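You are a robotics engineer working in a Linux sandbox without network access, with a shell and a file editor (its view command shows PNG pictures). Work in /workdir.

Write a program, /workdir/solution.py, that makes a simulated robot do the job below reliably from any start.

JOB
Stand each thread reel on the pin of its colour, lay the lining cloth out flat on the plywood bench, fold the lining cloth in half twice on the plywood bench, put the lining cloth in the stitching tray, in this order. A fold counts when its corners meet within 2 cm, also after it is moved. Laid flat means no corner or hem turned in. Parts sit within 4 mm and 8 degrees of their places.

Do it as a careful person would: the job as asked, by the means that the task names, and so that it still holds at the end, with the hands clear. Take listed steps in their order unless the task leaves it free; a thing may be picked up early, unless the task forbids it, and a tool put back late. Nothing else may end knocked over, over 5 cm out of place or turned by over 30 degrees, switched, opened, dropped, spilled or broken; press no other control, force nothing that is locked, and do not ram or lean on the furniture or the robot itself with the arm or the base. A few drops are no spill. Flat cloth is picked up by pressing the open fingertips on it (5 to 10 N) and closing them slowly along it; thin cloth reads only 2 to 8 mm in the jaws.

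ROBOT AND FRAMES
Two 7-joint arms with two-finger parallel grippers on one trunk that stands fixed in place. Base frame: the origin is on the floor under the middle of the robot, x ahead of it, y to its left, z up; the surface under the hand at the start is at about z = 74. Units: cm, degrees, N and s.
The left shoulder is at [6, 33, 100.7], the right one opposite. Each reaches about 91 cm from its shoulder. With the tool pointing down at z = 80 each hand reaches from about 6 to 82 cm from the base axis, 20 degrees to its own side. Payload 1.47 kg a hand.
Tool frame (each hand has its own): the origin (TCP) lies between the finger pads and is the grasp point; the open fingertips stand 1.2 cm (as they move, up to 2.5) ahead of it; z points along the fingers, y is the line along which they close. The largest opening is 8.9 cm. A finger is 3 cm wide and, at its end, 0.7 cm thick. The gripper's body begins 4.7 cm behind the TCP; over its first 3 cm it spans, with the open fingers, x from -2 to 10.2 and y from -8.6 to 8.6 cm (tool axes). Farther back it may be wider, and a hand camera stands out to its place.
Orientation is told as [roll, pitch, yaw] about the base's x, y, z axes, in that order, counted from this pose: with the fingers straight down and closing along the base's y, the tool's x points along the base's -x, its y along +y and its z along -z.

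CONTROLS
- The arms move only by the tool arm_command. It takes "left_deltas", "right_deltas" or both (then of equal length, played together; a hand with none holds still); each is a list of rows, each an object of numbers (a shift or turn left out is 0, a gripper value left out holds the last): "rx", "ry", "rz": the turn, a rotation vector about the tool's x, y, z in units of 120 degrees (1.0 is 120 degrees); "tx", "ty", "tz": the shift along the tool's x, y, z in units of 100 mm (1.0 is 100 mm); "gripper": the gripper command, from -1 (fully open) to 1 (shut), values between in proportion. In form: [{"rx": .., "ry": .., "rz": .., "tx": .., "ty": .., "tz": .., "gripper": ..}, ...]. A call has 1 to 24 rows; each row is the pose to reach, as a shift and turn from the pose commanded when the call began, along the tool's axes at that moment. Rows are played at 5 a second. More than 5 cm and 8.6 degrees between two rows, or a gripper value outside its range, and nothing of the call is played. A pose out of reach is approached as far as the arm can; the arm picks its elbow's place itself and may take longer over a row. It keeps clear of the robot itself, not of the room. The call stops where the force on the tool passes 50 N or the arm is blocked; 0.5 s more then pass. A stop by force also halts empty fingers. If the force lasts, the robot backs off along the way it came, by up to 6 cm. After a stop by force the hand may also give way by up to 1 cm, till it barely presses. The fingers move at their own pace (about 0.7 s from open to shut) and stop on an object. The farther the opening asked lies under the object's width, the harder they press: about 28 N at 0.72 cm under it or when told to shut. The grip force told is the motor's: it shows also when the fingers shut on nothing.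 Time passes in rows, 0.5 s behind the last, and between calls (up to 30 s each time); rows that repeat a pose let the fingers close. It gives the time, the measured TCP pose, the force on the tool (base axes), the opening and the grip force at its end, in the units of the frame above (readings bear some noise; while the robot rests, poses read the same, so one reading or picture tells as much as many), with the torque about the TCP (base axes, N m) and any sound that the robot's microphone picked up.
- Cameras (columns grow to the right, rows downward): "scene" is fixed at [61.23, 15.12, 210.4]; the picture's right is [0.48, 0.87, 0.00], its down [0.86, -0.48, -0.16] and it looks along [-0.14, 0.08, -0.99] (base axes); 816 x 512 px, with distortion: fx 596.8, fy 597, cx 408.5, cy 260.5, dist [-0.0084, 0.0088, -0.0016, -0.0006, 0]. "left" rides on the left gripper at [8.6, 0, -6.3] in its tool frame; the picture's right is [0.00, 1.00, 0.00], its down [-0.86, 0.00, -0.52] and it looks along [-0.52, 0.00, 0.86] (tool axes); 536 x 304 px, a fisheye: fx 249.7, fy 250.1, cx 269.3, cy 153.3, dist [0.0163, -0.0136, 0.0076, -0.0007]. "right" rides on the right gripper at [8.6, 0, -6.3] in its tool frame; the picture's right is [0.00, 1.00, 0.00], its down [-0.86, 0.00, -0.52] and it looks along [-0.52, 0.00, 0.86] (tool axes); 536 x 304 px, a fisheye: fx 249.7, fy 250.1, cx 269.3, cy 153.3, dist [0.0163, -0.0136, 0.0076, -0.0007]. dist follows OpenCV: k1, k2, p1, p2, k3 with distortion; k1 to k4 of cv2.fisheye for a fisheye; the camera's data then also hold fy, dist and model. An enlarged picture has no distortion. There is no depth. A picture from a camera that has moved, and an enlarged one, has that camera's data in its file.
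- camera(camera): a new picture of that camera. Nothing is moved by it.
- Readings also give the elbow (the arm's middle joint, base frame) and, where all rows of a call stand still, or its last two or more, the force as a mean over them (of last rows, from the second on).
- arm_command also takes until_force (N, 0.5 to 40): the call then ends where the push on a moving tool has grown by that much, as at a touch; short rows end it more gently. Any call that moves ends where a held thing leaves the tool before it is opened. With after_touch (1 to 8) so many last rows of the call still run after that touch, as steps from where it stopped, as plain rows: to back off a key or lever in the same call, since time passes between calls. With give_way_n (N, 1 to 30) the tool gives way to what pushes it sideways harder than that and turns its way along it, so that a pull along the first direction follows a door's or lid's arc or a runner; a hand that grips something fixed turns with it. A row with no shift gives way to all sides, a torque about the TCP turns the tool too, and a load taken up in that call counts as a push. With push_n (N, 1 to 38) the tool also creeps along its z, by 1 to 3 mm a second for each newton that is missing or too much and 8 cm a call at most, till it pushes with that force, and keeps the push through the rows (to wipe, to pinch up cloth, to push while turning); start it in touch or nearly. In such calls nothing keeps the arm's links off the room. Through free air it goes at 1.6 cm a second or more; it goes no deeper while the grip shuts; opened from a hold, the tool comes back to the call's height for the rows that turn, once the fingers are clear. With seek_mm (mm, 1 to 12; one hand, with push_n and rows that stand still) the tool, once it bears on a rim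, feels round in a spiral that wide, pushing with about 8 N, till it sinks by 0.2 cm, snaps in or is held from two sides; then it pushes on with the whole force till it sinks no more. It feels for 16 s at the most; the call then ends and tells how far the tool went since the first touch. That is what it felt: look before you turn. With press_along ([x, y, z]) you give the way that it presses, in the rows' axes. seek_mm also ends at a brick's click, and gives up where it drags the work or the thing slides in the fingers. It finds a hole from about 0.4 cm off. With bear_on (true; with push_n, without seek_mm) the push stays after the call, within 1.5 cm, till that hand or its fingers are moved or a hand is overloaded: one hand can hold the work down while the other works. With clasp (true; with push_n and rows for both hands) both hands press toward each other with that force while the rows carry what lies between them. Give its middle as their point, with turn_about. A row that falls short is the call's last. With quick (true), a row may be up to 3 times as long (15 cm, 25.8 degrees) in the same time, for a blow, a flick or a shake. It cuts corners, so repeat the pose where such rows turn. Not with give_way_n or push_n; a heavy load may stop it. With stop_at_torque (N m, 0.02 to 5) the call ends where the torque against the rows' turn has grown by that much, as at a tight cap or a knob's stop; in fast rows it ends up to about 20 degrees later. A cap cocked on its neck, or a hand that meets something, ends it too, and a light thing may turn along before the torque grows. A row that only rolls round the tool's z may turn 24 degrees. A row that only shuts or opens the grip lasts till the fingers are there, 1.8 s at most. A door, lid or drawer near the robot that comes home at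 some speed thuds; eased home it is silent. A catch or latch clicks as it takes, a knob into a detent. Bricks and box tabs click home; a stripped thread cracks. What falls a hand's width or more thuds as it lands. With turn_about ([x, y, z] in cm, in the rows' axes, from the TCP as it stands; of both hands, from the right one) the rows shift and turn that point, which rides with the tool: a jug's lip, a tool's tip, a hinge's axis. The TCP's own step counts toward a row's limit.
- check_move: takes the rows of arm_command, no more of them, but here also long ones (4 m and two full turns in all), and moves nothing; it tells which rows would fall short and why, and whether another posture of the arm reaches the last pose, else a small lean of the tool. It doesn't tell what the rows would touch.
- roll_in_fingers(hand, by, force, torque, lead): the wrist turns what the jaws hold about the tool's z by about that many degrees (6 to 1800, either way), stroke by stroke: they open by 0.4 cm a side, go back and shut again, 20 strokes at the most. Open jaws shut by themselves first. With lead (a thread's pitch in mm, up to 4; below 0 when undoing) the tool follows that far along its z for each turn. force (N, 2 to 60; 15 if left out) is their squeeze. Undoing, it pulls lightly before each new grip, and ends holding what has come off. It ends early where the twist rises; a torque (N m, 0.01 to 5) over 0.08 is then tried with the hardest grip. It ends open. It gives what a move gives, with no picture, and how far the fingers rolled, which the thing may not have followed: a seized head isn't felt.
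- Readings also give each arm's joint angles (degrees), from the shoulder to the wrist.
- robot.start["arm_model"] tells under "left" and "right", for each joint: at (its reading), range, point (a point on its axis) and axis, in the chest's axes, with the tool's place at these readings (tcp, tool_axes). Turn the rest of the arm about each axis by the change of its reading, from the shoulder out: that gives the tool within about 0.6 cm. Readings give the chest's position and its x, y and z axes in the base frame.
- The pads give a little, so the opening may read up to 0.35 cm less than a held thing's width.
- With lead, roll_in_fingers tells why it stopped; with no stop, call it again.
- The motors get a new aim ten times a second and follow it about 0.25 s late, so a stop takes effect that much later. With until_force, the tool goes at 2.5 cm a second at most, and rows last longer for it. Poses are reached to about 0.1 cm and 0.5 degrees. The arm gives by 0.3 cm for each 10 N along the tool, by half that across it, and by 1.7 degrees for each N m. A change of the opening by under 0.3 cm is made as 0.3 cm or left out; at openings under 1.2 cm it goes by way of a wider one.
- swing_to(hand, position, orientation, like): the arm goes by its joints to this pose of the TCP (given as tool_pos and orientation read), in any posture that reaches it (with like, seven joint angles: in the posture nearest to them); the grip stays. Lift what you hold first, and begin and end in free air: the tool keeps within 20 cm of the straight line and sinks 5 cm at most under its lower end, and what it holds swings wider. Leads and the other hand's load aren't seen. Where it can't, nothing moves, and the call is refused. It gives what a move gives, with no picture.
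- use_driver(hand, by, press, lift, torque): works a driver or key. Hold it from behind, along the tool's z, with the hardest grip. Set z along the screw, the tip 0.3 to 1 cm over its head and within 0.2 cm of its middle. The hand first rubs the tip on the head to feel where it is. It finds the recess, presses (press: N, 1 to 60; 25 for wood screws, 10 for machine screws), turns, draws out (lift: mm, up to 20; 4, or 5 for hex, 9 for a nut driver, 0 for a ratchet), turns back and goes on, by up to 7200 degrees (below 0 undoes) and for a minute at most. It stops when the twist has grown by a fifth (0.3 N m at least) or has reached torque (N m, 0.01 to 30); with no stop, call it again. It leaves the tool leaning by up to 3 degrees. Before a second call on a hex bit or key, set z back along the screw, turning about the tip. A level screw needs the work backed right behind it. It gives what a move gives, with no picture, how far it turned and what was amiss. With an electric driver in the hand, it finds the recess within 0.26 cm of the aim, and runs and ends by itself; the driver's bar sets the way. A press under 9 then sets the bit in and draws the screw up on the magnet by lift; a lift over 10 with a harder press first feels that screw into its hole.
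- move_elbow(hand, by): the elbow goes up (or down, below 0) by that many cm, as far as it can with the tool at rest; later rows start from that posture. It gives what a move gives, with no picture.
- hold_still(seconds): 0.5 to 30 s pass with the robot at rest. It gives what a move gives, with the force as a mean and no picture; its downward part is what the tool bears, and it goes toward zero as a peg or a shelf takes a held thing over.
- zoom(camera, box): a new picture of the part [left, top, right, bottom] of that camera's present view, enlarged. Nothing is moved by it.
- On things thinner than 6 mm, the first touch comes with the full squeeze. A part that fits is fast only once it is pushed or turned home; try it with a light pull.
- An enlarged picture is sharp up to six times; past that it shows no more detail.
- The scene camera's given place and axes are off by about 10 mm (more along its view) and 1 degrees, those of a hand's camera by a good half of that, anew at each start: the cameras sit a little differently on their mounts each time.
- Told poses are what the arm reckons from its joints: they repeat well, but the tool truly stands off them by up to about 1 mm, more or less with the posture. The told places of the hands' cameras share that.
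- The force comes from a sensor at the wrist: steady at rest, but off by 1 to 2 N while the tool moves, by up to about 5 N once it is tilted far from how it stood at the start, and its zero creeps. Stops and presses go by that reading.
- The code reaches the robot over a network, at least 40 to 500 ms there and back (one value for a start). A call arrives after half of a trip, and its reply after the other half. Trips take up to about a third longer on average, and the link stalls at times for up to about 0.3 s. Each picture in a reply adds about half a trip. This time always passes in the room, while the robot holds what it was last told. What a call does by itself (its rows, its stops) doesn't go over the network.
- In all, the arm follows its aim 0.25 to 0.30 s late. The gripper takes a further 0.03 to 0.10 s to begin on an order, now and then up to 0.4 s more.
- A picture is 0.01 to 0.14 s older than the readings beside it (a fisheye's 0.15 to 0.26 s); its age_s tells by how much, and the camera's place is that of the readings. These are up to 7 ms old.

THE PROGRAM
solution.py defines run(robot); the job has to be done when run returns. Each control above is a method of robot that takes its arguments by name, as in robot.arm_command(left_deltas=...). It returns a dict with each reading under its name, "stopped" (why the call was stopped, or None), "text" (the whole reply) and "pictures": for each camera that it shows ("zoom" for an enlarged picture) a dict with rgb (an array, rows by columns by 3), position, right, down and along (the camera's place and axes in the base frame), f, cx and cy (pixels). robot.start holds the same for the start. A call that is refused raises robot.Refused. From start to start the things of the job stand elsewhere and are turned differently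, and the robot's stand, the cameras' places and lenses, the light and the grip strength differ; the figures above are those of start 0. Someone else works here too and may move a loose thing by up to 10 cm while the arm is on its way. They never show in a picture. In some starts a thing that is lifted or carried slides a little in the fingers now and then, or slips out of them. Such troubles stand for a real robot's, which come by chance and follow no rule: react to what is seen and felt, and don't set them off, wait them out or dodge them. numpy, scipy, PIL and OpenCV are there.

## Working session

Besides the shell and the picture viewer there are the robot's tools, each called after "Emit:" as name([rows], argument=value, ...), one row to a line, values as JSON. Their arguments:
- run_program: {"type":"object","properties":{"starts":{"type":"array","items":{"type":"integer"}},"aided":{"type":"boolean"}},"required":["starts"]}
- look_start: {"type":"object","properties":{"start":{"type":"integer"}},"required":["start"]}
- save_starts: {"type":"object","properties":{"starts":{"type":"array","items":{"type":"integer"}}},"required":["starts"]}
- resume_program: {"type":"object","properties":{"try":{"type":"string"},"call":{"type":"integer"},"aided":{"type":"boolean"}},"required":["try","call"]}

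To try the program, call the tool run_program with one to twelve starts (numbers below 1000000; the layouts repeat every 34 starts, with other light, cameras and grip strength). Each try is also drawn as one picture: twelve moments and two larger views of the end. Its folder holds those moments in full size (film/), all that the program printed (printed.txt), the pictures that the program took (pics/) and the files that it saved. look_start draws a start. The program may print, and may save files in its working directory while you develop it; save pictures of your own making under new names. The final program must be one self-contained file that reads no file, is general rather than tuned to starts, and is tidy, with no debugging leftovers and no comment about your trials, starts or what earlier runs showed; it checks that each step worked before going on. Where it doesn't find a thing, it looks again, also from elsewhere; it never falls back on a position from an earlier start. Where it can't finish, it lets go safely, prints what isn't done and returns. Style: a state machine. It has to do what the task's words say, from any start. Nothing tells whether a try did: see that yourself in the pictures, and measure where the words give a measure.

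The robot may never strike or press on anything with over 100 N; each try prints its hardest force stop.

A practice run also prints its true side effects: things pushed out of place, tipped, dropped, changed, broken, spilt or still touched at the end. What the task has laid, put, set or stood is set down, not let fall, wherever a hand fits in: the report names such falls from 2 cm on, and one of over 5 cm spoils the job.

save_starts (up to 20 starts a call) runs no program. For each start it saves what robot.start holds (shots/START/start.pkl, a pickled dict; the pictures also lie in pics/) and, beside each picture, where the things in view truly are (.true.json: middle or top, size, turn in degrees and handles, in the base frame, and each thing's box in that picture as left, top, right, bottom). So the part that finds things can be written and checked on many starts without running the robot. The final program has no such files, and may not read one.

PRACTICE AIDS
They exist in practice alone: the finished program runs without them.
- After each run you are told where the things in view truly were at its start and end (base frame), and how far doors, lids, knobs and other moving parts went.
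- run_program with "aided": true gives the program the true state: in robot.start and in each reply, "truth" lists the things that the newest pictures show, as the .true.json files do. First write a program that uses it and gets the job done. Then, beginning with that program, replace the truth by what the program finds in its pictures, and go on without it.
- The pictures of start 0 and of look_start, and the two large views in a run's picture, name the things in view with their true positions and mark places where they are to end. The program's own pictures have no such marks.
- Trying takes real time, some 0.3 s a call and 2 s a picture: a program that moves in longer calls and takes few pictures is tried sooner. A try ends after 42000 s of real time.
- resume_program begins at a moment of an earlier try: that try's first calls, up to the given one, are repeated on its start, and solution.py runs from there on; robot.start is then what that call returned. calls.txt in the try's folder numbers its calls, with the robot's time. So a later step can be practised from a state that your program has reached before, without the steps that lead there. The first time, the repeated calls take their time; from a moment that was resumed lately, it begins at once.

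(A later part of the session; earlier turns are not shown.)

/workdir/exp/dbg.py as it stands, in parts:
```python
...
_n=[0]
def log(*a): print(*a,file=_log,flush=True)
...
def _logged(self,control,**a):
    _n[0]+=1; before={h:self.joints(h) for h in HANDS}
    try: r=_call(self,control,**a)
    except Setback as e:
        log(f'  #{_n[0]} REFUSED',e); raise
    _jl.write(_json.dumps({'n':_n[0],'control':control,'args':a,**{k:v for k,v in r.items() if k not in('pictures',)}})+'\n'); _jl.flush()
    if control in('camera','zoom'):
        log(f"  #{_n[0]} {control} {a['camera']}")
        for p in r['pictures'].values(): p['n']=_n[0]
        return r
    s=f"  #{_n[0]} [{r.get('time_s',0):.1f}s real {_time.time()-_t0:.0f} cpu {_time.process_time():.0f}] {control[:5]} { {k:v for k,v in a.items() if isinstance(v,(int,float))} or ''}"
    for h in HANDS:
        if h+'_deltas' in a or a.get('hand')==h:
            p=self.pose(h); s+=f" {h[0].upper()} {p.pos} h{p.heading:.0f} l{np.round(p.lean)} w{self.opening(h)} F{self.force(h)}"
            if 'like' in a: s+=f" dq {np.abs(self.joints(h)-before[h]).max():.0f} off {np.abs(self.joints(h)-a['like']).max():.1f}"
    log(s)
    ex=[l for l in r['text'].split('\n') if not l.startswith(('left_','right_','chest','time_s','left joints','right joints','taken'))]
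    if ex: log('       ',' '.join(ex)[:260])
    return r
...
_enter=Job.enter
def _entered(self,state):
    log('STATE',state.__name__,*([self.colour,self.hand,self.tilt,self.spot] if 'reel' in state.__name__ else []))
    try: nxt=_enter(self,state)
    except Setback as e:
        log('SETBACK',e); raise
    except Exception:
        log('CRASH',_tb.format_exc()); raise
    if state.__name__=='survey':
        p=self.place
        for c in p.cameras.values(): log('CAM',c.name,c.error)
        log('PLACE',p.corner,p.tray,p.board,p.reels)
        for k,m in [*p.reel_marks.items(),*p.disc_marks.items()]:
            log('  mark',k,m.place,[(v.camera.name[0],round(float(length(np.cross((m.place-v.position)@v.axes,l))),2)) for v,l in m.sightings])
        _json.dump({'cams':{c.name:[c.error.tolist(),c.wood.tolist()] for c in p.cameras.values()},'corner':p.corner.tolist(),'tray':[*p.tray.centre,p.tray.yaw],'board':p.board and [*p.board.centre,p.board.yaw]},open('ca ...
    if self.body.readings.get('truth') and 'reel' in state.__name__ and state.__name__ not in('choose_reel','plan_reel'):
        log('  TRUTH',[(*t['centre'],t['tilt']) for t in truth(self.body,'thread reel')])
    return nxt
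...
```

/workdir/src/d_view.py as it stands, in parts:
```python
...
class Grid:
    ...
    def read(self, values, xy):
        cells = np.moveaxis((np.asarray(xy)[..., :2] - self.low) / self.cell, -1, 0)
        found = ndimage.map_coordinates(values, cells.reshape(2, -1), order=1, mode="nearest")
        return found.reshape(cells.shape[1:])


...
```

Emit:
run_program(starts=[14,25,31,4,9,29,8,0,17,26,30,23], aided=true)

```text
start 14: the program ran to its end; ended at 270 s after 156 calls; force stops 0; side effects: none; picture: runs/007_start14/film.png
truly, at the start (base frame, cm): stitching tray middle [71.5, -23.4, 76.7], turned -133.0 degrees; thread reel middle [54.2, 33.7, 76.8], turned -138.0 degrees; thread reel middle [71.9, 31.2, 76.8], turned 104.0 degrees; thread reel middle [43.2, 44.2, 77.7], turned -94.0 degrees; thread reel middle [49.4, 43.8, 77.7], turned -94.0 degrees; thread reel middle [38.8, 54.9, 76.8], turned -135.0 degrees; lining cloth middle [54.2, 18.5, 76.3], its own corners [[57.8, 22.8, 74.1], [64.3, 15.1, 74.5], [49.4, 7.2, 74.1], [44.0, 27.8, 74.1]], 27% lying open; plywood bench top [64.5, 5.7, 74.0], turned -90.0 degrees; stitching tray top [68.9, -21.0, 74.5], turned -133.0 degrees; reel board middle [43.2, 44.2, 74.4], turned -94.0 degrees
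truly, at the end (base frame, cm): stitching tray middle [71.3, -22.7, 76.7], turned -133.0 degrees; thread reel middle [49.9, 27.9, 75.5], turned 145.0 degrees; thread reel middle [63.3, 5.4, 75.4], turned -8.0 degrees; lining cloth middle [54.2, 18.5, 76.3], its own corners [[57.8, 22.8, 74.1], [64.3, 15.1, 74.5], [49.4, 7.2, 74.1], [43.9, 27.7, 74.1]], 27% lying open; plywood bench top [64.5, 5.7, 74.0], turned -90.0 degrees; stitching tray top [68.8, -20.4, 74.5], turned -133.0 degrees; reel board middle [43.2, 44.2, 74.4], turned -94.0 degrees
swing_to was refused: it found no way there; nothing moved
the right arm was stopped: stopped (right hand): the held thing left the tool; the commanded pose is now the measured one

start 25: the program ran to its end; ended at 8 s after 3 calls; force stops 0; side effects: none; picture: runs/007_start25/film.png
truly, at the start (base frame, cm): stitching tray middle [61.5, -39.6, 76.7], turned -100.0 degrees; thread reel middle [65.5, 43.1, 76.8], turned -119.0 degrees; thread reel middle [56.0, 47.1, 76.8], turned -56.0 degrees; thread reel middle [42.3, 35.7, 77.7], turned -94.0 degrees; thread reel middle [48.4, 35.2, 77.7], turned -94.0 degrees; thread reel middle [35.4, 23.5, 76.8], turned 75.0 degrees; lining cloth middle [44.4, 5.8, 76.2], its own corners [[48.8, 7.6, 74.1], [51.1, -2.8, 77.3], [35.4, -4.2, 74.1], [36.7, 20.6, 74.1]], 28% lying open; plywood bench top [59.5, -4.3, 74.0], turned -90.0 degrees; stitching tray top [58.1, -39.0, 74.5], turned -100.0 degrees; reel board middle [42.3, 35.7, 74.4], turned -94.0 degrees
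truly, at the end (base frame, cm): stitching tray middle [61.5, -39.6, 76.7], turned -100.0 degrees; thread reel middle [65.5, 43.1, 76.8], turned -119.0 degrees; thread reel middle [56.0, 47.1, 76.8], turned -56.0 degrees; thread reel middle [42.3, 35.7, 77.7], turned -94.0 degrees; thread reel middle [48.4, 35.2, 77.7], turned -94.0 degrees; thread reel middle [35.4, 23.5, 76.8], turned 75.0 degrees; lining cloth middle [44.4, 5.8, 76.2], its own corners [[48.8, 7.6, 74.1], [51.1, -2.8, 77.3], [35.4, -4.2, 74.1], [36.7, 20.6, 74.1]], 28% lying open; plywood bench top [59.5, -4.3, 74.0], turned -90.0 degrees; stitching tray top [58.1, -39.0, 74.5], turned -100.0 degrees; reel board middle [42.3, 35.7, 74.4], turned -94.0 degrees
the right arm was stopped: stopped (right hand): the arm was blocked (hand on something outside); the commanded pose is now the measured one

start 31: the program ran to its end; ended at 230 s after 117 calls; force stops 0; side effects: none; picture: runs/007_start31/film.png
truly, at the start (base frame, cm): stitching tray middle [55.9, -36.2, 76.7], turned 103.0 degrees; thread reel middle [44.3, 14.7, 76.8], turned -171.0 degrees; thread reel middle [51.2, 42.8, 76.8], turned 75.0 degrees; thread reel middle [43.3, 31.6, 77.7], turned -94.0 degrees; thread reel middle [49.5, 31.1, 77.7], turned -94.0 degrees; thread reel middle [56.7, 16.0, 76.8], turned -50.0 degrees; lining cloth middle [49.7, 0.9, 76.2], its own corners [[54.1, 6.2, 74.0], [60.5, -3.6, 74.1], [49.1, -9.6, 74.3], [39.0, 10.1, 74.1]], 28% lying open; plywood bench top [64.5, -9.3, 74.0], turned -90.0 degrees; stitching tray top [59.3, -35.4, 74.5], turned 103.0 degrees; reel board middle [43.3, 31.6, 74.4], turned -94.0 degrees
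truly, at the end (base frame, cm): stitching tray middle [56.8, -36.4, 76.7], turned 100.0 degrees; thread reel middle [41.4, -33.8, 78.8], turned 91.0 degrees; thread reel middle [42.4, -39.1, 78.8], turned -17.0 degrees; thread reel middle [44.3, -49.7, 78.8], turned 178.0 degrees; thread reel middle [40.5, -28.5, 78.8], turned -154.0 degrees; thread reel middle [43.3, -44.5, 78.8], turned -143.0 degrees; lining cloth middle [49.7, 0.9, 76.2], its own corners [[54.1, 6.2, 74.0], [60.5, -3.6, 74.1], [49.1, -9.6, 74.3], [39.0, 10.1, 74.1]], 28% lying open; plywood bench top [64.5, -9.3, 74.0], turned -90.0 degrees; stitching tray top [60.2, -35.8, 74.5], turned 100.0 degrees; reel board middle [43.3, 31.6, 74.4], turned -94.0 degrees

start 4: the program ran to its end; ended at 182 s after 112 calls; force stops 0; side effects: none; picture: runs/007_start4/film.png
truly, at the start (base frame, cm): stitching tray middle [66.6, -16.8, 76.7], turned -94.0 degrees; thread reel middle [37.7, 42.6, 77.7], turned 61.0 degrees; thread reel middle [55.8, 32.0, 76.8], turned -131.0 degrees; thread reel middle [46.5, 45.0, 77.7], turned -87.0 degrees; thread reel middle [52.6, 45.4, 77.7], turned -87.0 degrees; thread reel middle [42.5, 25.7, 76.8], turned -59.0 degrees; lining cloth middle [50.4, 11.6, 76.1], its own corners [[56.4, 17.8, 74.1], [61.0, 7.3, 74.1], [47.2, 0.1, 74.1], [38.3, 22.3, 74.1]], 28% lying open; plywood bench top [64.5, 5.7, 74.0], turned -90.0 degrees; stitching tray top [63.1, -16.5, 74.5], turned -94.0 degrees; reel board middle [46.5, 45.0, 74.4], turned -87.0 degrees
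truly, at the end (base frame, cm): stitching tray middle [67.1, -17.4, 76.7], turned -95.0 degrees; thread reel middle [37.7, 42.6, 77.7], turned 61.0 degrees; thread reel middle [81.7, -18.5, 78.8], turned -173.0 degrees; thread reel middle [82.6, -7.8, 78.8], turned -132.0 degrees; thread reel middle [80.7, -29.4, 78.8], turned 171.0 degrees; thread reel middle [82.2, -13.1, 78.8], turned -116.0 degrees; lining cloth middle [50.4, 11.6, 76.1], its own corners [[56.4, 17.8, 74.1], [61.0, 7.3, 74.1], [47.2, 0.1, 74.1], [38.3, 22.3, 74.1]], 28% lying open; plywood bench top [64.5, 5.7, 74.0], turned -90.0 degrees; stitching tray top [63.6, -17.2, 74.5], turned -95.0 degrees; reel board middle [46.5, 45.0, 74.4], turned -87.0 degrees
the blue reel is no longer where it stood

start 9: the program ran to its end; ended at 190 s after 96 calls; force stops 0; side effects: none; picture: runs/007_start9/film.png
truly, at the start (base frame, cm): stitching tray middle [55.5, -36.1, 76.7], turned 106.0 degrees; thread reel middle [40.3, 48.7, 76.8], turned 136.0 degrees; thread reel middle [60.4, 38.8, 76.8], turned 157.0 degrees; thread reel middle [43.8, 34.9, 77.7], turned -94.0 degrees; thread reel middle [50.0, 34.4, 77.7], turned -94.0 degrees; thread reel middle [37.8, 26.0, 76.8], turned 85.0 degrees; lining cloth middle [52.6, 5.1, 76.2], its own corners [[56.8, 11.5, 74.1], [63.7, 3.3, 74.8], [47.3, -6.2, 74.1], [41.2, 14.5, 74.1]], 27% lying open; plywood bench top [64.5, -4.3, 74.0], turned -90.0 degrees; stitching tray top [58.9, -35.1, 74.5], turned 106.0 degrees; reel board middle [43.8, 34.9, 74.4], turned -94.0 degrees
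truly, at the end (base frame, cm): stitching tray middle [55.5, -36.1, 76.7], turned 106.0 degrees; thread reel middle [39.8, -34.7, 78.8], turned 49.0 degrees; thread reel middle [62.8, 31.0, 76.8], turned 161.0 degrees; thread reel middle [38.1, 17.7, 75.4], turned -178.0 degrees; thread reel middle [38.3, -29.6, 78.8], turned -159.0 degrees; thread reel middle [42.8, -45.2, 78.8], turned 5.0 degrees; lining cloth middle [52.6, 5.1, 76.2], its own corners [[56.8, 11.5, 74.1], [63.7, 3.3, 74.8], [47.3, -6.2, 74.1], [41.2, 14.5, 74.1]], 27% lying open; plywood bench top [64.5, -4.3, 74.0], turned -90.0 degrees; stitching tray top [58.9, -35.1, 74.5], turned 106.0 degrees; reel board middle [43.8, 34.9, 74.4], turned -94.0 degrees
a move was stopped: stopped in row 2 (right hand): the arm was blocked (arm near the robot's body); the commanded pose is now the measured one
the white reel is no longer where it stood

start 29: the program ran to its end; ended at 192 s after 108 calls; force stops 0; side effects: none; picture: runs/007_start29/film.png
truly, at the start (base frame, cm): stitching tray middle [54.1, -30.9, 76.7], turned -40.0 degrees; thread reel middle [24.7, 54.2, 76.8], turned -15.0 degrees; thread reel middle [35.0, 22.7, 76.8], turned -2.0 degrees; thread reel middle [40.7, 38.8, 77.7], turned -104.0 degrees; thread reel middle [46.7, 37.2, 77.7], turned -104.0 degrees; thread reel middle [48.6, 53.7, 76.8], turned 105.0 degrees; lining cloth middle [43.0, 4.6, 76.0], its own corners [[47.5, 11.3, 74.1], [55.6, 0.9, 74.8], [41.5, -7.4, 74.1], [28.6, 15.7, 74.1]], 33% lying open; plywood bench top [59.5, 0.7, 74.0], turned -90.0 degrees; stitching tray top [51.8, -33.6, 74.5], turned -40.0 degrees; reel board middle [40.7, 38.8, 74.4], turned -104.0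 degrees
truly, at the end (base frame, cm): stitching tray middle [53.5, -31.2, 76.7], turned -41.0 degrees; thread reel middle [54.3, 52.7, 75.4], turned 77.0 degrees; thread reel middle [63.2, -20.1, 78.8], turned -53.0 degrees; thread reel middle [55.0, -13.1, 78.8], turned -157.0 degrees; thread reel middle [71.2, -27.1, 78.8], turned 172.0 degrees; thread reel middle [48.6, 53.7, 76.8], turned 105.0 degrees; lining cloth middle [43.0, 4.6, 76.0], its own corners [[47.5, 11.3, 74.1], [55.6, 0.9, 74.8], [41.5, -7.4, 74.1], [28.6, 15.7, 74.1]], 33% lying open; plywood bench top [59.5, 0.7, 74.0], turned -90.0 degrees; stitching tray top [51.2, -33.9, 74.5], turned -41.0 degrees; reel board middle [40.7, 38.8, 74.4], turned -104.0 degrees
swing_to was refused: it found no way there; nothing moved
a move was stopped: stopped in row 1 (left hand): the force on the tool changed by as much as was asked; the commanded pose now lies on the row's line, as far along as the tool got

start 8: the program did not end by itself; ended at 9823 s after 17480 calls; force stops 0; side effects: st reel blue is still touched; picture: runs/007_start8/film.png
truly, at the start (base frame, cm): stitching tray middle [59.8, -32.6, 76.7], turned -125.0 degrees; thread reel middle [41.4, 47.6, 76.8], turned -71.0 degrees; thread reel middle [68.2, 15.0, 76.8], turned 15.0 degrees; thread reel middle [42.5, 35.6, 77.7], turned -91.0 degrees; thread reel middle [48.7, 35.5, 77.7], turned -91.0 degrees; thread reel middle [40.8, 23.7, 76.8], turned -116.0 degrees; lining cloth middle [51.1, 9.0, 76.2], its own corners [[56.4, 12.8, 74.1], [58.7, 4.1, 77.6], [45.3, -1.8, 74.1], [41.4, 20.6, 74.1]], 25% lying open; plywood bench top [64.5, -4.3, 74.0], turned -90.0 degrees; stitching tray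 top [56.9, -30.6, 74.5], turned -125.0 degrees; reel board middle [42.5, 35.6, 74.4], turned -91.0 degrees
truly, at the end (base frame, cm): stitching tray middle [60.0, -33.0, 76.7], turned -126.0 degrees; thread reel middle [41.2, 46.4, 81.6], turned -92.0 degrees; thread reel middle [72.0, -41.7, 78.8], turned 15.0 degrees; thread reel middle [48.7, 35.5, 77.7], turned -91.0 degrees; thread reel middle [75.0, -37.3, 78.8], turned -163.0 degrees; lining cloth middle [51.1, 9.0, 76.2], its own corners [[56.4, 12.8, 74.1], [58.7, 4.1, 77.6], [45.3, -1.8, 74.1], [41.4, 20.6, 74.1]], 25% lying open; plywood bench top [64.5, -4.3, 74.0], turned -90.0 degrees; stitching tray top [57.2, -31.0, 74.5], turned -126.0 degrees; reel board middle [42.5, 35.6, 74.4], turned -91.0 degrees
 there; nothing moved
swing_to was refused: it found no way there; nothing moved
swing_to was refused: it found no way there; nothing moved
swing_to was refused: it found no way there; nothing moved
swing_to was refused: it found no way there; nothing moved
swing_to was refused: it found no way there; nothing moved
swing_to was refused: it found no way there; nothing moved
swing_to was refused: it found no way there; nothing moved
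swing_to was refused: it found no way there; nothing moved
swing_to was refused: it found no way there; nothing moved
swing_to was refused: it found no way there; nothing moved
swing_to was refused: it found no way there; nothing moved
swing_to was refused: it found no way there; nothing moved
swing_to was refused: it found no way there; nothing moved
swing_to was refused: it found no way there; nothing moved
swing_to was refused: it found no way there; nothing moved
swing_to was refused: it found no way there; nothing moved
swing_to was refused: it found no way there; nothing moved
swing_to was refused: it found no way there; nothing moved
swing_to was refused: it found no way there; nothing moved
swing_to was refused: it found no way there; nothing moved
swing_to was refused: it found no way there; nothing moved
swing_to was refused: it found no way there; nothing moved
swing_to was refused: it found no way there; nothing moved
swing_to was refused: it found no way there; nothing moved
swing_to was refused: it found no way there; nothing moved
swing_to was refused: it found no way there; nothing moved
swing_to was refused: it found no way there; nothing moved
swing_to was refused: it found no way there; nothing moved
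swing_to was refused: it found no way there; nothing moved
swing_to was refused: it found no way there; nothing moved
swing_to was refused: it found no way there; nothing moved
swing_to was refused: it found no way there; nothing moved
swing_to was refused: it found no way there; nothing moved
swing_to was refused: it found no way there; nothing moved
swing_to was refused: it found no way there; nothing moved
swing_to was refused: it found no way there; nothing moved
swing_to was refused: it found no way there; nothing moved
swing_to was refused: it found no way there; nothing moved
swing_to was refused: it found no way there; nothing moved
swing_to was refused: it found no way there; nothing moved
swing_to was refused: it found no way there; nothing moved
swing_to was refused: it found no way there; nothing moved

start 0: the program ran to its end; ended at 229 s after 111 calls; force stops 0; side effects: none; picture: runs/007_start0/film.png
truly, at the start (base frame, cm): stitching tray middle [53.3, 0.9, 76.7], turned -153.0 degrees; thread reel middle [54.4, 77.3, 76.8], turned -40.0 degrees; thread reel middle [28.7, 57.0, 76.8], turned -42.0 degrees; thread reel middle [39.7, 68.0, 77.7], turned -96.0 degrees; thread reel middle [45.8, 67.3, 77.7], turned -96.0 degrees; thread reel middle [29.0, 50.9, 76.8], turned 16.0 degrees; lining cloth middle [47.6, 37.5, 76.3], its own corners [[54.3, 44.1, 74.9], [58.1, 34.3, 74.6], [41.0, 28.3, 74.1], [37.5, 48.6, 74.1]], 26% lying open; plywood bench top [59.5, 30.7, 74.0], turned -90.0 degrees; stitching tray top [51.8, 4.0, 74.5], turned -153.0 degrees; reel board middle [39.7, 68.0, 74.4], turned -96.0 degrees
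truly, at the end (base frame, cm): stitching tray middle [53.8, 0.6, 76.7], turned -154.0 degrees; thread reel middle [55.6, -14.9, 78.8], turned -77.0 degrees; thread reel middle [60.4, -12.6, 78.8], turned -98.0 degrees; thread reel middle [70.1, -7.6, 78.8], turned -159.0 degrees; thread reel middle [50.6, -17.4, 78.8], turned -140.0 degrees; thread reel middle [65.2, -10.1, 78.8], turned -13.0 degrees; lining cloth middle [47.6, 37.5, 76.3], its own corners [[54.3, 44.1, 74.9], [58.1, 34.3, 74.6], [41.0, 28.3, 74.1], [37.5, 48.6, 74.1]], 26% lying open; plywood bench top [59.5, 30.7, 74.0], turned -90.0 degrees; stitching tray top [52.2, 3.8, 74.5], turned -154.0 degrees; reel board middle [39.7, 68.0, 74.4], turned -96.0 degrees

start 17: the program ran to its end; ended at 175 s after 107 calls; force stops 0; side effects: none; picture: runs/007_start17/film.png
truly, at the start (base frame, cm): stitching tray middle [50.4, -32.1, 76.7], turned -171.0 degrees; thread reel middle [57.1, 49.3, 76.8], turned -2.0 degrees; thread reel middle [31.7, 15.2, 76.8], turned -76.0 degrees; thread reel middle [44.5, 35.7, 77.7], turned -90.0 degrees; thread reel middle [50.7, 35.7, 77.7], turned -90.0 degrees; thread reel middle [42.0, 20.4, 76.8], turned -146.0 degrees; lining cloth middle [46.7, 6.9, 76.3], its own corners [[51.5, 10.1, 74.0], [54.6, 0.8, 76.6], [39.7, 0.0, 74.1], [43.7, 19.3, 76.5]], 25% lying open; plywood bench top [64.5, -4.3, 74.0], turned -90.0 degrees; stitching tray top [49.8, -28.6, 74.5], turned -171.0 degrees; reel board middle [44.5, 35.7, 74.4], turned -90.0 degrees
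truly, at the end (base frame, cm): stitching tray middle [50.3, -32.1, 76.7], turned -171.0 degrees; thread reel middle [47.4, -47.5, 78.8], turned 128.0 degrees; thread reel middle [31.7, 15.2, 76.8], turned -76.0 degrees; thread reel middle [63.3, -45.0, 78.8], turned -176.0 degrees; thread reel middle [41.4, 34.5, 77.7], turned -87.0 degrees; thread reel middle [58.1, -45.7, 78.8], turned 131.0 degrees; lining cloth middle [46.7, 6.9, 76.3], its own corners [[51.5, 10.1, 74.0], [54.6, 0.8, 76.6], [39.7, 0.0, 74.1], [43.7, 20.4, 74.1]], 25% lying open; plywood bench top [64.5, -4.3, 74.0], turned -90.0 degrees; stitching tray top [49.8, -28.6, 74.5], turned -171.0 degrees; reel board middle [44.5, 35.7, 74.4], turned -90.0 degrees
the white reel is no longer where it stood
the yellow reel is no longer where it stood

start 26: the program ran to its end; ended at 224 s after 109 calls; force stops 0; side effects: none; picture: runs/007_start26/film.png
truly, at the start (base frame, cm): stitching tray middle [57.5, -25.7, 76.7], turned -38.0 degrees; thread reel middle [32.2, 38.8, 76.8], turned -60.0 degrees; thread reel middle [36.2, 30.4, 76.8], turned 110.0 degrees; thread reel middle [43.5, 45.7, 77.7], turned -104.0 degrees; thread reel middle [49.5, 44.2, 77.7], turned -104.0 degrees; thread reel middle [69.9, 27.4, 76.8], turned 164.0 degrees; lining cloth middle [50.4, 11.7, 76.1], its own corners [[56.3, 17.8, 74.1], [61.0, 7.3, 74.1], [47.2, 0.1, 74.1], [38.3, 22.3, 74.1]], 28% lying open; plywood bench top [64.5, 5.7, 74.0], turned -90.0 degrees; stitching tray top [55.4, -28.4, 74.5], turned -38.0 degrees; reel board middle [43.5, 45.7, 74.4], turned -104.0 degrees
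truly, at the end (base frame, cm): stitching tray middle [57.6, -25.9, 76.7], turned -38.0 degrees; thread reel middle [56.8, -20.7, 76.0], turned -165.0 degrees; thread reel middle [66.7, -14.3, 78.8], turned 70.0 degrees; thread reel middle [58.1, -7.7, 78.8], turned -154.0 degrees; thread reel middle [75.2, -21.1, 78.8], turned -154.0 degrees; thread reel middle [62.5, -11.0, 78.8], turned 130.0 degrees; lining cloth middle [50.4, 11.7, 76.1], its own corners [[56.3, 17.8, 74.1], [61.0, 7.3, 74.1], [47.2, 0.1, 74.1], [38.3, 22.3, 74.1]], 28% lying open; plywood bench top [64.5, 5.7, 74.0], turned -90.0 degrees; stitching tray top [55.4, -28.7, 74.5], turned -38.0 degrees; reel board middle [43.5, 45.7, 74.4], turned -104.0 degrees
a move was stopped: stopped in row 3 (left hand): the held thing left the tool; the commanded pose is now the measured one

start 30: the program ran to its end; ended at 194 s after 114 calls; force stops 0; side effects: none; picture: runs/007_start30/film.png
truly, at the start (base frame, cm): stitching tray middle [54.4, -21.7, 76.7], turned 174.0 degrees; thread reel middle [24.0, 47.5, 77.7], turned 20.0 degrees; thread reel middle [39.7, 29.6, 76.8], turned 126.0 degrees; thread reel middle [38.3, 45.4, 77.7], turned -88.0 degrees; thread reel middle [44.5, 45.7, 77.7], turned -88.0 degrees; thread reel middle [64.7, 39.3, 76.8], turned -76.0 degrees; lining cloth middle [45.4, 11.6, 76.1], its own corners [[51.4, 17.8, 74.1], [56.0, 7.3, 74.1], [42.2, 0.1, 74.1], [33.3, 22.3, 74.1]], 28% lying open; plywood bench top [59.5, 5.7, 74.0], turned -90.0 degrees; stitching tray top [54.7, -18.2, 74.5], turned 174.0 degrees; reel board middle [38.3, 45.4, 74.4], turned -88.0 degrees
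truly, at the end (base frame, cm): stitching tray middle [54.3, -21.7, 76.7], turned 174.0 degrees; thread reel middle [47.3, -35.7, 78.8], turned 37.0 degrees; thread reel middle [52.7, -36.3, 78.8], turned 62.0 degrees; thread reel middle [63.3, -37.6, 78.8], turned 170.0 degrees; thread reel middle [41.8, -35.1, 78.8], turned -153.0 degrees; thread reel middle [58.2, -36.9, 78.8], turned -150.0 degrees; lining cloth middle [45.4, 11.6, 76.1], its own corners [[51.4, 17.8, 74.1], [56.0, 7.3, 74.1], [42.2, 0.1, 74.1], [33.3, 22.3, 74.1]], 28% lying open; plywood bench top [59.5, 5.7, 74.0], turned -90.0 degrees; stitching tray top [54.6, -18.2, 74.5], turned 174.0 degrees; reel board middle [38.3, 45.4, 74.4], turned -88.0 degrees

start 23: the program ran to its end; ended at 181 s after 119 calls; force stops 0; side effects: none; picture: runs/007_start23/film.png
truly, at the start (base frame, cm): stitching tray middle [47.6, -37.9, 76.7], turned 155.0 degrees; thread reel middle [36.5, 14.1, 76.8], turned 87.0 degrees; thread reel middle [39.1, 41.6, 76.8], turned -109.0 degrees; thread reel middle [37.5, 28.8, 77.7], turned -84.0 degrees; thread reel middle [43.7, 29.4, 77.7], turned -84.0 degrees; thread reel middle [29.3, 10.7, 76.8], turned -163.0 degrees; lining cloth middle [50.7, -0.7, 76.5], its own corners [[53.3, 4.3, 74.1], [61.0, -3.1, 77.4], [48.3, -11.1, 74.1], [40.4, 6.6, 74.1]], 23% lying open; plywood bench top [59.5, -9.3, 74.0], turned -90.0 degrees; stitching tray top [49.1, -34.8, 74.5], turned 155.0 degrees; reel board middle [37.5, 28.8, 74.4], turned -84.0 degrees
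truly, at the end (base frame, cm): stitching tray middle [47.5, -37.9, 76.7], turned 154.0 degrees; thread reel middle [36.3, -48.8, 78.8], turned -6.0 degrees; thread reel middle [41.2, -51.2, 78.8], turned 103.0 degrees; thread reel middle [50.9, -55.9, 78.8], turned -141.0 degrees; thread reel middle [31.4, -46.5, 78.8], turned -170.0 degrees; thread reel middle [25.7, 4.4, 76.8], turned -164.0 degrees; lining cloth middle [50.7, -0.7, 76.5], its own corners [[53.3, 4.3, 74.1], [61.0, -3.1, 77.4], [48.3, -11.1, 74.1], [40.4, 6.6, 74.1]], 23% lying open; plywood bench top [59.5, -9.3, 74.0], turned -90.0 degrees; stitching tray top [49.0, -34.8, 74.5], turned 154.0 degrees; reel board middle [37.5, 28.8, 74.4], turned -84.0 degrees
the black reel is not in the fingers
```

```bash
cd /workdir; head -c 200000 runs/007_start8/log.txt > tmp/l8; mv tmp/l8 runs/007_start8/log.txt; head -200 runs/007_start8/joints.jsonl > tmp/l8; mv tmp/l8 runs/007_start8/joints.jsonl; ls runs/007_start8/pics | wc -l; du -sh runs; df -h . | tail -1; sed -n 1,66p runs/007_start31/log.txt | cut -c1-230
```

```text
17460
3.5G	runs
/dev/vda        252G  5.0G   77G   7% /
STATE survey
  #1 [4.2s real 10 cpu 1] swing  R [ 41.14 -40.05 100.76] h-11 l[12. -2.] w8.88 F[-0.2  0.2  0. ] dq 138 off 0.3
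  #2 [5.8s real 13 cpu 1] swing  R [ 41.14 -40.09  96.76] h-11 l[12. -2.] w8.88 F[-0.5  0.1 -0.2] dq 43 off 2.9
  #3 camera right
  #4 [9.3s real 21 cpu 1] swing  R [ 41.54 -37.68  90.9 ] h-90 l[ -0. -12.] w8.88 F[ 0.4 -0.3  0.1] dq 122 off 1.0
  #5 camera right
  #6 [12.8s real 30 cpu 2] swing  R [ 39.5  -39.28  89.02] h-11 l[12. -2.] w8.88 F[-0.3  0.  -0.2] dq 124 off 2.7
  #7 camera right
  #8 [14.8s real 35 cpu 2] swing  R [ 40.44 -41.07  90.94] h50 l[8. 9.] w8.88 F[-0.2  0.3 -0.3] dq 51 off 1.3
  #9 camera right
  #10 [16.6s real 40 cpu 2] swing  R [ 30.69 -50.04  98.51] h2 l[4. 4.] w8.88 F[-0.2  0.1 -0.1] dq 35 off 1.8
  #11 [18.7s real 45 cpu 2] swing  R [ 21.   -59.02  98.02] h-45 l[-0.  0.] w8.88 F[0.1 0.  0. ] dq 64 off 4.6
  #12 [22.3s real 53 cpu 3] swing  L [47.17 22.46 97.47] h-96 l[ -1. -12.] w8.88 F[0.  0.3 0.1] dq 104 off 4.4
  #13 camera left
  #14 [25.2s real 60 cpu 3] swing  L [ 50.2   28.58 105.32] h-6 l[12. -1.] w8.88 F[-0.4 -0.1 -0.1] dq 87 off 0.8
  #15 camera left
  #16 [27.6s real 65 cpu 3] swing  L [48.77 27.17 95.55] h54 l[ 7. 10.] w8.88 F[0.3 0.1 0. ] dq 72 off 1.5
  #17 camera left
  #18 [30.1s real 71 cpu 3] swing  L [49.48 28.66 91.91] h-6 l[-0. -0.] w8.88 F[-0.1  0.1  0. ] dq 69 off 2.6
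  #19 camera left
  #20 camera scene
CAM scene [-0.19  0.03 -0.09 -1.05 -0.63 -0.4 ]
CAM left [-0.21 -0.05 -1.13  0.24  0.1  -0.07]
CAM right [-0.21 -0.07  0.45 -0.02  0.72  0.41]
PLACE [ 25.  -67.5] Frame(centre=array([ 56.22, -36.27]), yaw=103.04136994013068) Frame(centre=array([44. , 31.5]), yaw=np.float64(174.0)) {'blue': array([44.35, 14.66, 79.59]), 'black': array([56.73, 15.87, 79.59]), 'pink': array
  mark blue [44.35 14.66 79.59] [('l', 0.05), ('r', 0.12), ('l', 0.06), ('l', 0.06), ('l', 0.05), ('l', 0.04), ('s', 0.11), ('s', 0.12)]
  mark black [56.73 15.87 79.59] [('l', 0.06), ('r', 0.04), ('l', 0.06), ('l', 0.04), ('l', 0.03), ('l', 0.06), ('s', 0.08), ('s', 0.04)]
  mark pink [43.42 31.53 80.49] [('l', 0.07), ('l', 0.02), ('l', 0.02), ('l', 0.02), ('l', 0.06), ('s', 0.04)]
  mark yellow [49.6  31.06 80.49] [('l', 0.08), ('l', 0.01), ('l', 0.0), ('l', 0.03), ('l', 0.04), ('s', 0.04)]
  mark white [51.34 42.77 79.61] [('l', 0.02), ('l', 0.07), ('l', 0.06), ('l', 0.07), ('s', 0.17)]
  mark pink [ 44.06 -50.3   75.51] [('r', 0.07), ('r', 0.03), ('r', 0.03), ('r', 0.07), ('s', 0.05), ('s', 0.06)]
  mark black [ 42.85 -44.96  75.5 ] [('r', 0.07), ('r', 0.01), ('r', 0.01), ('r', 0.03), ('s', 0.05), ('s', 0.07)]
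  mark white [ 41.61 -39.64  75.5 ] [('r', 0.06), ('r', 0.02), ('r', 0.02), ('r', 0.02), ('s', 0.01), ('s', 0.01)]
  mark blue [ 40.38 -34.33  75.5 ] [('r', 0.05), ('r', 0.01), ('r', 0.03), ('r', 0.03), ('s', 0.05), ('s', 0.03)]
  mark yellow [ 39.14 -29.06  75.52] [('r', 0.02), ('r', 0.06), ('r', 0.05), ('r', 0.04), ('s', 0.11), ('s', 0.17)]
STATE choose_reel None None None None
STATE plan_reel pink None None None
STATE take_reel pink right 42 None
  #21 [33.9s real 82 cpu 5] swing  L [ 35.56  38.24 104.  ] h-5 l[0. 0.] w8.88 F[-0.1  0.  -0.2] dq 46 off 1.4
  #22 [38.3s real 91 cpu 5] swing  R [43.38 31.54 91.98] h60 l[21. 36.] w8.88 F[-0.4 -0.1 -1.1] dq 161 off 1.5
  #23 [39.3s real 93 cpu 5] arm_c  R [43.49 31.51 85.62] h60 l[21. 36.] w5.0 F[-0.4  0.5 -0.8]
  #24 camera right
  #25 [40.3s real 96 cpu 5] arm_c  R [43.49 31.83 83.79] h60 l[21. 36.] w5.0 F[-0.7  0.6 -0.6]
  #26 [42.2s real 101 cpu 5] arm_c {'until_force': 8} R [43.33 31.79 80.46] h60 l[21. 36.] w5.0 F[-0.4  0.2 -0.6]
  #27 [44.2s real 106 cpu 5] arm_c  R [43.41 31.49 91.98] h60 l[21. 36.] w2.76 F[-0.6  0.2 -0.6]
  #28 camera right
  TRUTH [(44.3, 14.7, 76.8, 0), (51.2, 42.8, 76.8, 0), (43.3, 31.4, 89.3, 1), (49.5, 31.1, 77.7, 0), (56.7, 16.0, 76.8, 0)]
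STATE pin_reel pink right 42 None
  #29 [46.8s real 116 cpu 5] swing  R [ 43.97 -50.21  92.02] h-24 l[ 38. -17.] w2.76 F[ 0.  -0.6  0.3] dq 85 off 7.1
  #30 [47.8s real 119 cpu 5] arm_c  R [ 38.64 -47.62  89.93] h-24 l[ 38. -17.] w2.76 F[-0.5 -0.7  0. ]
  #31 camera right
  #32 [49.2s real 124 cpu 5] arm_c  R [ 44.3  -50.21  86.66] h-24 l[ 38. -17.] w2.76 F[-0.3 -0.5 -0.1]
  #33 camera right
  #34 [52.9s real 137 cpu 5] arm_c {'until_force': 3} R [ 44.2  -50.19  81.53] h-24 l[ 38. -17.] w2.76 F[-0.4 -0.4  0.5]
        stopped in row 15 (right hand): the force on the tool changed by as much as was asked; the commanded pose now lies on the row's line, as far along as the tool got
  #35 [55.0s real 141 cpu 5] arm_c  R [ 44.13 -50.1   92.08] h-25 l[ 38. -17.] w3.88 F[-0.3 -0.4  0.3]
  #36 camera right
  TRUTH [(44.3, 14.7, 76.8, 0), (51.2, 42.8, 76.8, 0), (44.0, -50.1, 78.8, 0), (49.5, 31.1, 77.7, 0), (56.7, 16.0, 76.8, 0)]
STATE choose_reel pink right 42 None
STATE plan_reel black right 42 None
STATE take_reel black right 0 None
  #37 [59.9s real 152 cpu 6] swing  R [56.66 16.03 92.  ] h44 l[0. 0.] w3.88 F[ 0.2 -0.2  0. ] dq 139 off 1.7
  #38 [61.0s real 154 cpu 6] arm_c  R [56.52 15.85 84.59] h44 l[-0. -0.] w4.96 F[-0.1 -0.1 -0.5]
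  #39 camera right
  #40 [62.8s real 158 cpu 6] arm_c  R [57.   16.29 83.11] h44 l[0. 0.] w4.96 F[ 0.2 -0.3  0. ]
  #41 [65.7s real 164 cpu 6] arm_c {'until_force': 8} R [56.92 16.1  79.52] h45 l[-0.  0.] w4.96 F[ 0.1 -0.1  0.1]
```

```bash
cd /workdir; (cd runs/007_start8/pics; ls | sort -n | tail -n +120 | xargs rm -f); python - <<'E'
f='exp/dbg.py';s=open(f).read()
s=s.replace("    _n[0]+=1; before","    if _time.time()-_t0>LIMIT[0] or _n[0]>LIMIT[1]:\n        log('WATCHDOG'); raise _Watchdog()\n    _n[0]+=1; before")
s=s.replace("_n=[0]\n","_n=[0]\nLIMIT=[1500,900]\nclass _Watchdog(BaseException): pass\n_states=[0]\n")
s=s.replace("def _entered(self,state):\n","def _entered(self,state):\n    _states[0]+=1\n    if _states[0]>600 or _time.time()-_t0>LIMIT[0]:\n        log('WATCHDOG'); raise _Watchdog()\n")
s+='''_run=run
def run(robot):
    try: _run(robot)
    except _Watchdog: print('WATCHDOG')
'''
open(f,'w').write(s)
E
for s in 14 25 4 9 29 8 17 26 23; do echo "== $s"; grep -m2 -B5 -A1 SETBACK runs/007_start$s/log.txt | grep -v "^STATE choose\|^STATE plan\|TRUTH" | cut -c1-150; done; tail -qn1 runs/007_start{31,0,30}/log.txt | cut -c1-330
```

```text
== 14
  #102 [185.8s real 492 cpu 11] arm_c  R [40.1  -1.2  92.05] h43 l[31. 29.] w2.77 F[-0.3  0.1 -0.5]
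  #103 camera right
STATE pin_reel white right 42 None
  #104 REFUSED swing_to was refused: it found no way there; nothing moved
SETBACK swing_to was refused: it found no way there; nothing moved
  #105 camera scene
--
  #145 camera right
STATE pin_reel yellow right 30 None
  #146 [255.2s real 683 cpu 14] swing  R [53.77 -8.91 92.94] h35 l[24. 17.] w0.0 F[ 2.5 -5.4 -2.6] dq 25 off 42.1
        heard: thud stopped (right hand): the held thing left the tool; the commanded pose is now the measured one
SETBACK the right arm was stopped: stopped (right hand): the held thing left the tool; the commanded pose is now the measured one
  #147 camera scene
== 25
STATE survey
  #1 [4.2s real 11 cpu 1] swing  R [ 66.41 -41.25  94.07] h-8 l[40. -5.] w8.89 F[0.4 0.2 0.3] dq 138 off 1.6
  #2 camera right
  #3 [7.8s real 20 cpu 1] swing  R [ 76.72 -37.79  93.84] h-32 l[ 28. -17.] w8.89 F[-0.1 -0.4  0.4] dq 53 off 10.3
        the right wrist leant on something, up to 47 N hardest press of base, trunk or arm so far: 41 N stops so far: 1 stopped (right hand): the arm 
SETBACK the right arm was stopped: stopped (right hand): the arm was blocked (hand on something outside); the commanded pose is now the measured one
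== 4
STATE take_reel blue right 42 None
  #66 [103.6s real 259 cpu 8] swing  R [38.46 42.49 92.04] h67 l[17. 38.] w3.9 F[-0.4  0.5  0.1] dq 55 off 1.6
  #67 [104.7s real 261 cpu 8] arm_c  R [38.63 42.41 85.51] h67 l[17. 38.] w5.06 F[-0.2  0.9  0.1]
  #68 camera right
SETBACK the blue reel is no longer where it stood
  #69 camera scene
== 9
STATE pin_reel pink right 54 None
  #29 [59.7s real 146 cpu 5] swing  R [ 44.35 -50.33  92.06] h-24 l[ 49. -22.] w2.75 F[-0.2  0.  -0.4] dq 84 off 1.6
  #30 [63.0s real 155 cpu 5] arm_c  R [ 43.21 -49.92  92.  ] h-24 l[ 50. -22.] w2.75 F[-0.8  0.2 -0.8]
        stops so far: 1 stopped in row 2 (right hand): the arm was blocked (arm near the robot's body); the commanded pose is now the measured one
SETBACK a move was stopped: stopped in row 2 (right hand): the arm was blocked (arm near the robot's body); the commanded pose is now the measured one
  #31 camera scene
--
  #53 [112.2s real 290 cpu 7] swing  L [60.27 39.08 92.03] h7 l[30.  3.] w8.89 F[-1.1  0.4 -0.5] dq 64 off 8.2
        stops so far: 1
  #54 [113.7s real 293 cpu 7] arm_c  L [60.2  39.18 84.49] h6 l[30.  4.] w4.99 F[-0.9  0.6 -0.4]
        stops so far: 1
  #55 camera left
SETBACK the white reel is no longer where it stood
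  #56 camera scene
== 29
  #50 [98.4s real 250 cpu 8] arm_c  L [24.7  54.06 91.99] h138 l[-32.  28.] w2.76 F[ 0.3 -0.4 -1.9]
  #51 camera left
STATE pin_reel blue left 42 None
  #52 REFUSED swing_to was refused: it found no way there; nothing moved
SETBACK swing_to was refused: it found no way there; nothing moved
  #53 camera scene
--
  #78 [145.3s real 431 cpu 10] arm_c  L [48.62 53.28 84.61] h160 l[-14.   5.] w4.97 F[-0.1 -5.6  3.4]
  #79 camera left
  #80 [146.3s real 435 cpu 10] arm_c  L [48.72 53.29 83.02] h160 l[-14.   5.] w4.91 F[-0.5 -9.5  4. ]
  #81 [147.5s real 438 cpu 10] arm_c {'until_force': 8} L [48.66 53.35 82.54] h160 l[-14.   6.] w4.99 F[-0.3 -0.8  0.2]
        stopped in row 1 (left hand): the force on the tool changed by as much as was asked; the commanded pose now lies on the row's line, as far alo
SETBACK a move was stopped: stopped in row 1 (left hand): the force on the tool changed by as much as was asked; the commanded pose now lies on the ro
  #82 camera scene
== 8
  #73 camera left
  #74 [139.9s real 374 cpu 8] arm_c  L [41.49 47.66 82.94] h22 l[-0.  0.] w5.01 F[ 0.2 -0.1 -0.3]
  #75 [142.0s real 379 cpu 8] arm_c {'until_force': 8} L [41.46 47.69 79.62] h22 l[0. 0.] w5.01 F[ 0.6  0.5 -0.2]
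  #76 [144.3s real 386 cpu 8] arm_c  L [41.39 47.19 84.  ] h22 l[-0. -0.] w3.0 F[ 0.3  0.4 -0.3]
        the left forearm leant on something, up to 23 N stops so far: 1 stopped in row 5 (left hand): the arm was blocked (forearm on something outsid
SETBACK a move was stopped: stopped in row 5 (left hand): the arm was blocked (forearm on something outside); the commanded pose is now the measured o
  #77 camera scene
--
  #79 camera left
STATE take_reel yellow right 30 None
  #80 REFUSED swing_to was refused: it found no way there; nothing moved
SETBACK swing_to was refused: it found no way there; nothing moved
  #81 camera scene
== 17
STATE take_reel white right 0 None
  #54 [89.7s real 229 cpu 7] swing  R [ 52.67 -47.63  92.1 ] h-17 l[ 0. -0.] w3.85 F[ 0.2 -0.3  0. ] dq 11 off 3.1
  #55 [90.8s real 232 cpu 7] arm_c  R [ 52.63 -47.63  85.45] h-17 l[-0.  0.] w4.96 F[0.  0.2 0. ]
  #56 camera right
SETBACK the white reel is no longer where it stood
  #57 camera scene
--
STATE take_reel yellow right 30 None
  #94 [154.9s real 415 cpu 10] swing  R [50.85 35.68 92.1 ] h57 l[16. 25.] w3.92 F[-0.1 -0.1  0.2] dq 84 off 1.4
  #95 [156.8s real 421 cpu 10] arm_c  R [50.79 35.66 85.3 ] h57 l[16. 25.] w5.03 F[-0.3 -0.2  0.2]
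  #96 camera right
SETBACK the yellow reel is no longer where it stood
  #97 camera scene
== 26
  #44 [85.7s real 209 cpu 6] swing  L [ 70.81 -17.47  91.97] h-38 l[ 24. -18.] w2.87 F[-0.1  0.3  0.3] dq 121 off 0.3
  #45 [87.1s real 213 cpu 6] arm_c  L [ 66.08 -13.75  90.11] h-38 l[ 24. -19.] w2.87 F[ 0.1  0.  -0.1]
  #46 camera left
  #47 [89.1s real 218 cpu 6] arm_c  L [ 70.99 -17.35  86.6 ] h-38 l[ 24. -18.] w0.0 F[-0.2  0.   0.2]
        stopped in row 3 (left hand): the held thing left the tool; the commanded pose is now the measured one
SETBACK a move was stopped: stopped in row 3 (left hand): the held thing left the tool; the commanded pose is now the measured one
  #48 camera scene
== 23
  #37 [55.8s real 142 cpu 6] arm_c  R [29.27 10.78 84.69] h62 l[ 0. -0.] w5.02 F[ 0.  -0.1  0. ]
  #38 camera right
  #39 [57.6s real 146 cpu 6] arm_c  R [29.34 10.97 82.95] h62 l[ 0. -0.] w5.02 F[ 0.  -0.2  0.1]
  #40 [59.5s real 150 cpu 6] arm_c {'until_force': 8} R [29.25 11.06 79.57] h62 l[-0.  0.] w5.02 F[ 0.  -0.2  0. ]
  #41 [61.5s real 154 cpu 6] arm_c  R [29.18 10.7  92.08] h62 l[0. 0.] w0.0 F[ 0.3 -0.4  0. ]
SETBACK the black reel is not in the fingers
  #42 camera scene
FINAL [(41.4, -33.8, 78.8, 0), (42.4, -39.1, 78.8, 0), (44.3, -49.7, 78.8, 0), (40.5, -28.5, 78.8, 0), (43.3, -44.5, 78.8, 0)] [{'name': 'stitching tray', 'centre': [56.8, -36.4, 76.7], 'size': [28.0, 38.0, 5.5], 'yaw': 100.0, 'tilt': 0, 'foot_top_z': [74.0, 79.5]}, {'name': 'stitching tray', 'top': [60.2, -35.8, 74.5], 'size': 
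FINAL [(55.6, -14.9, 78.8, 0), (60.4, -12.6, 78.8, 0), (70.1, -7.6, 78.8, 0), (50.6, -17.4, 78.8, 0), (65.2, -10.1, 78.8, 0)] [{'name': 'stitching tray', 'centre': [53.8, 0.6, 76.7], 'size': [28.0, 38.0, 5.5], 'yaw': -154.0, 'tilt': 0, 'foot_top_z': [74.0, 79.5]}, {'name': 'stitching tray', 'top': [52.2, 3.8, 74.5], 'size': [26.
FINAL [(47.3, -35.7, 78.8, 0), (52.7, -36.3, 78.8, 0), (63.3, -37.6, 78.8, 0), (41.8, -35.1, 78.8, 0), (58.2, -36.9, 78.8, 0)] [{'name': 'stitching tray', 'centre': [54.3, -21.7, 76.7], 'size': [28.0, 38.0, 5.5], 'yaw': 174.0, 'tilt': 0, 'foot_top_z': [74.0, 79.5]}, {'name': 'stitching tray', 'top': [54.6, -18.2, 74.5], 'size': 
```

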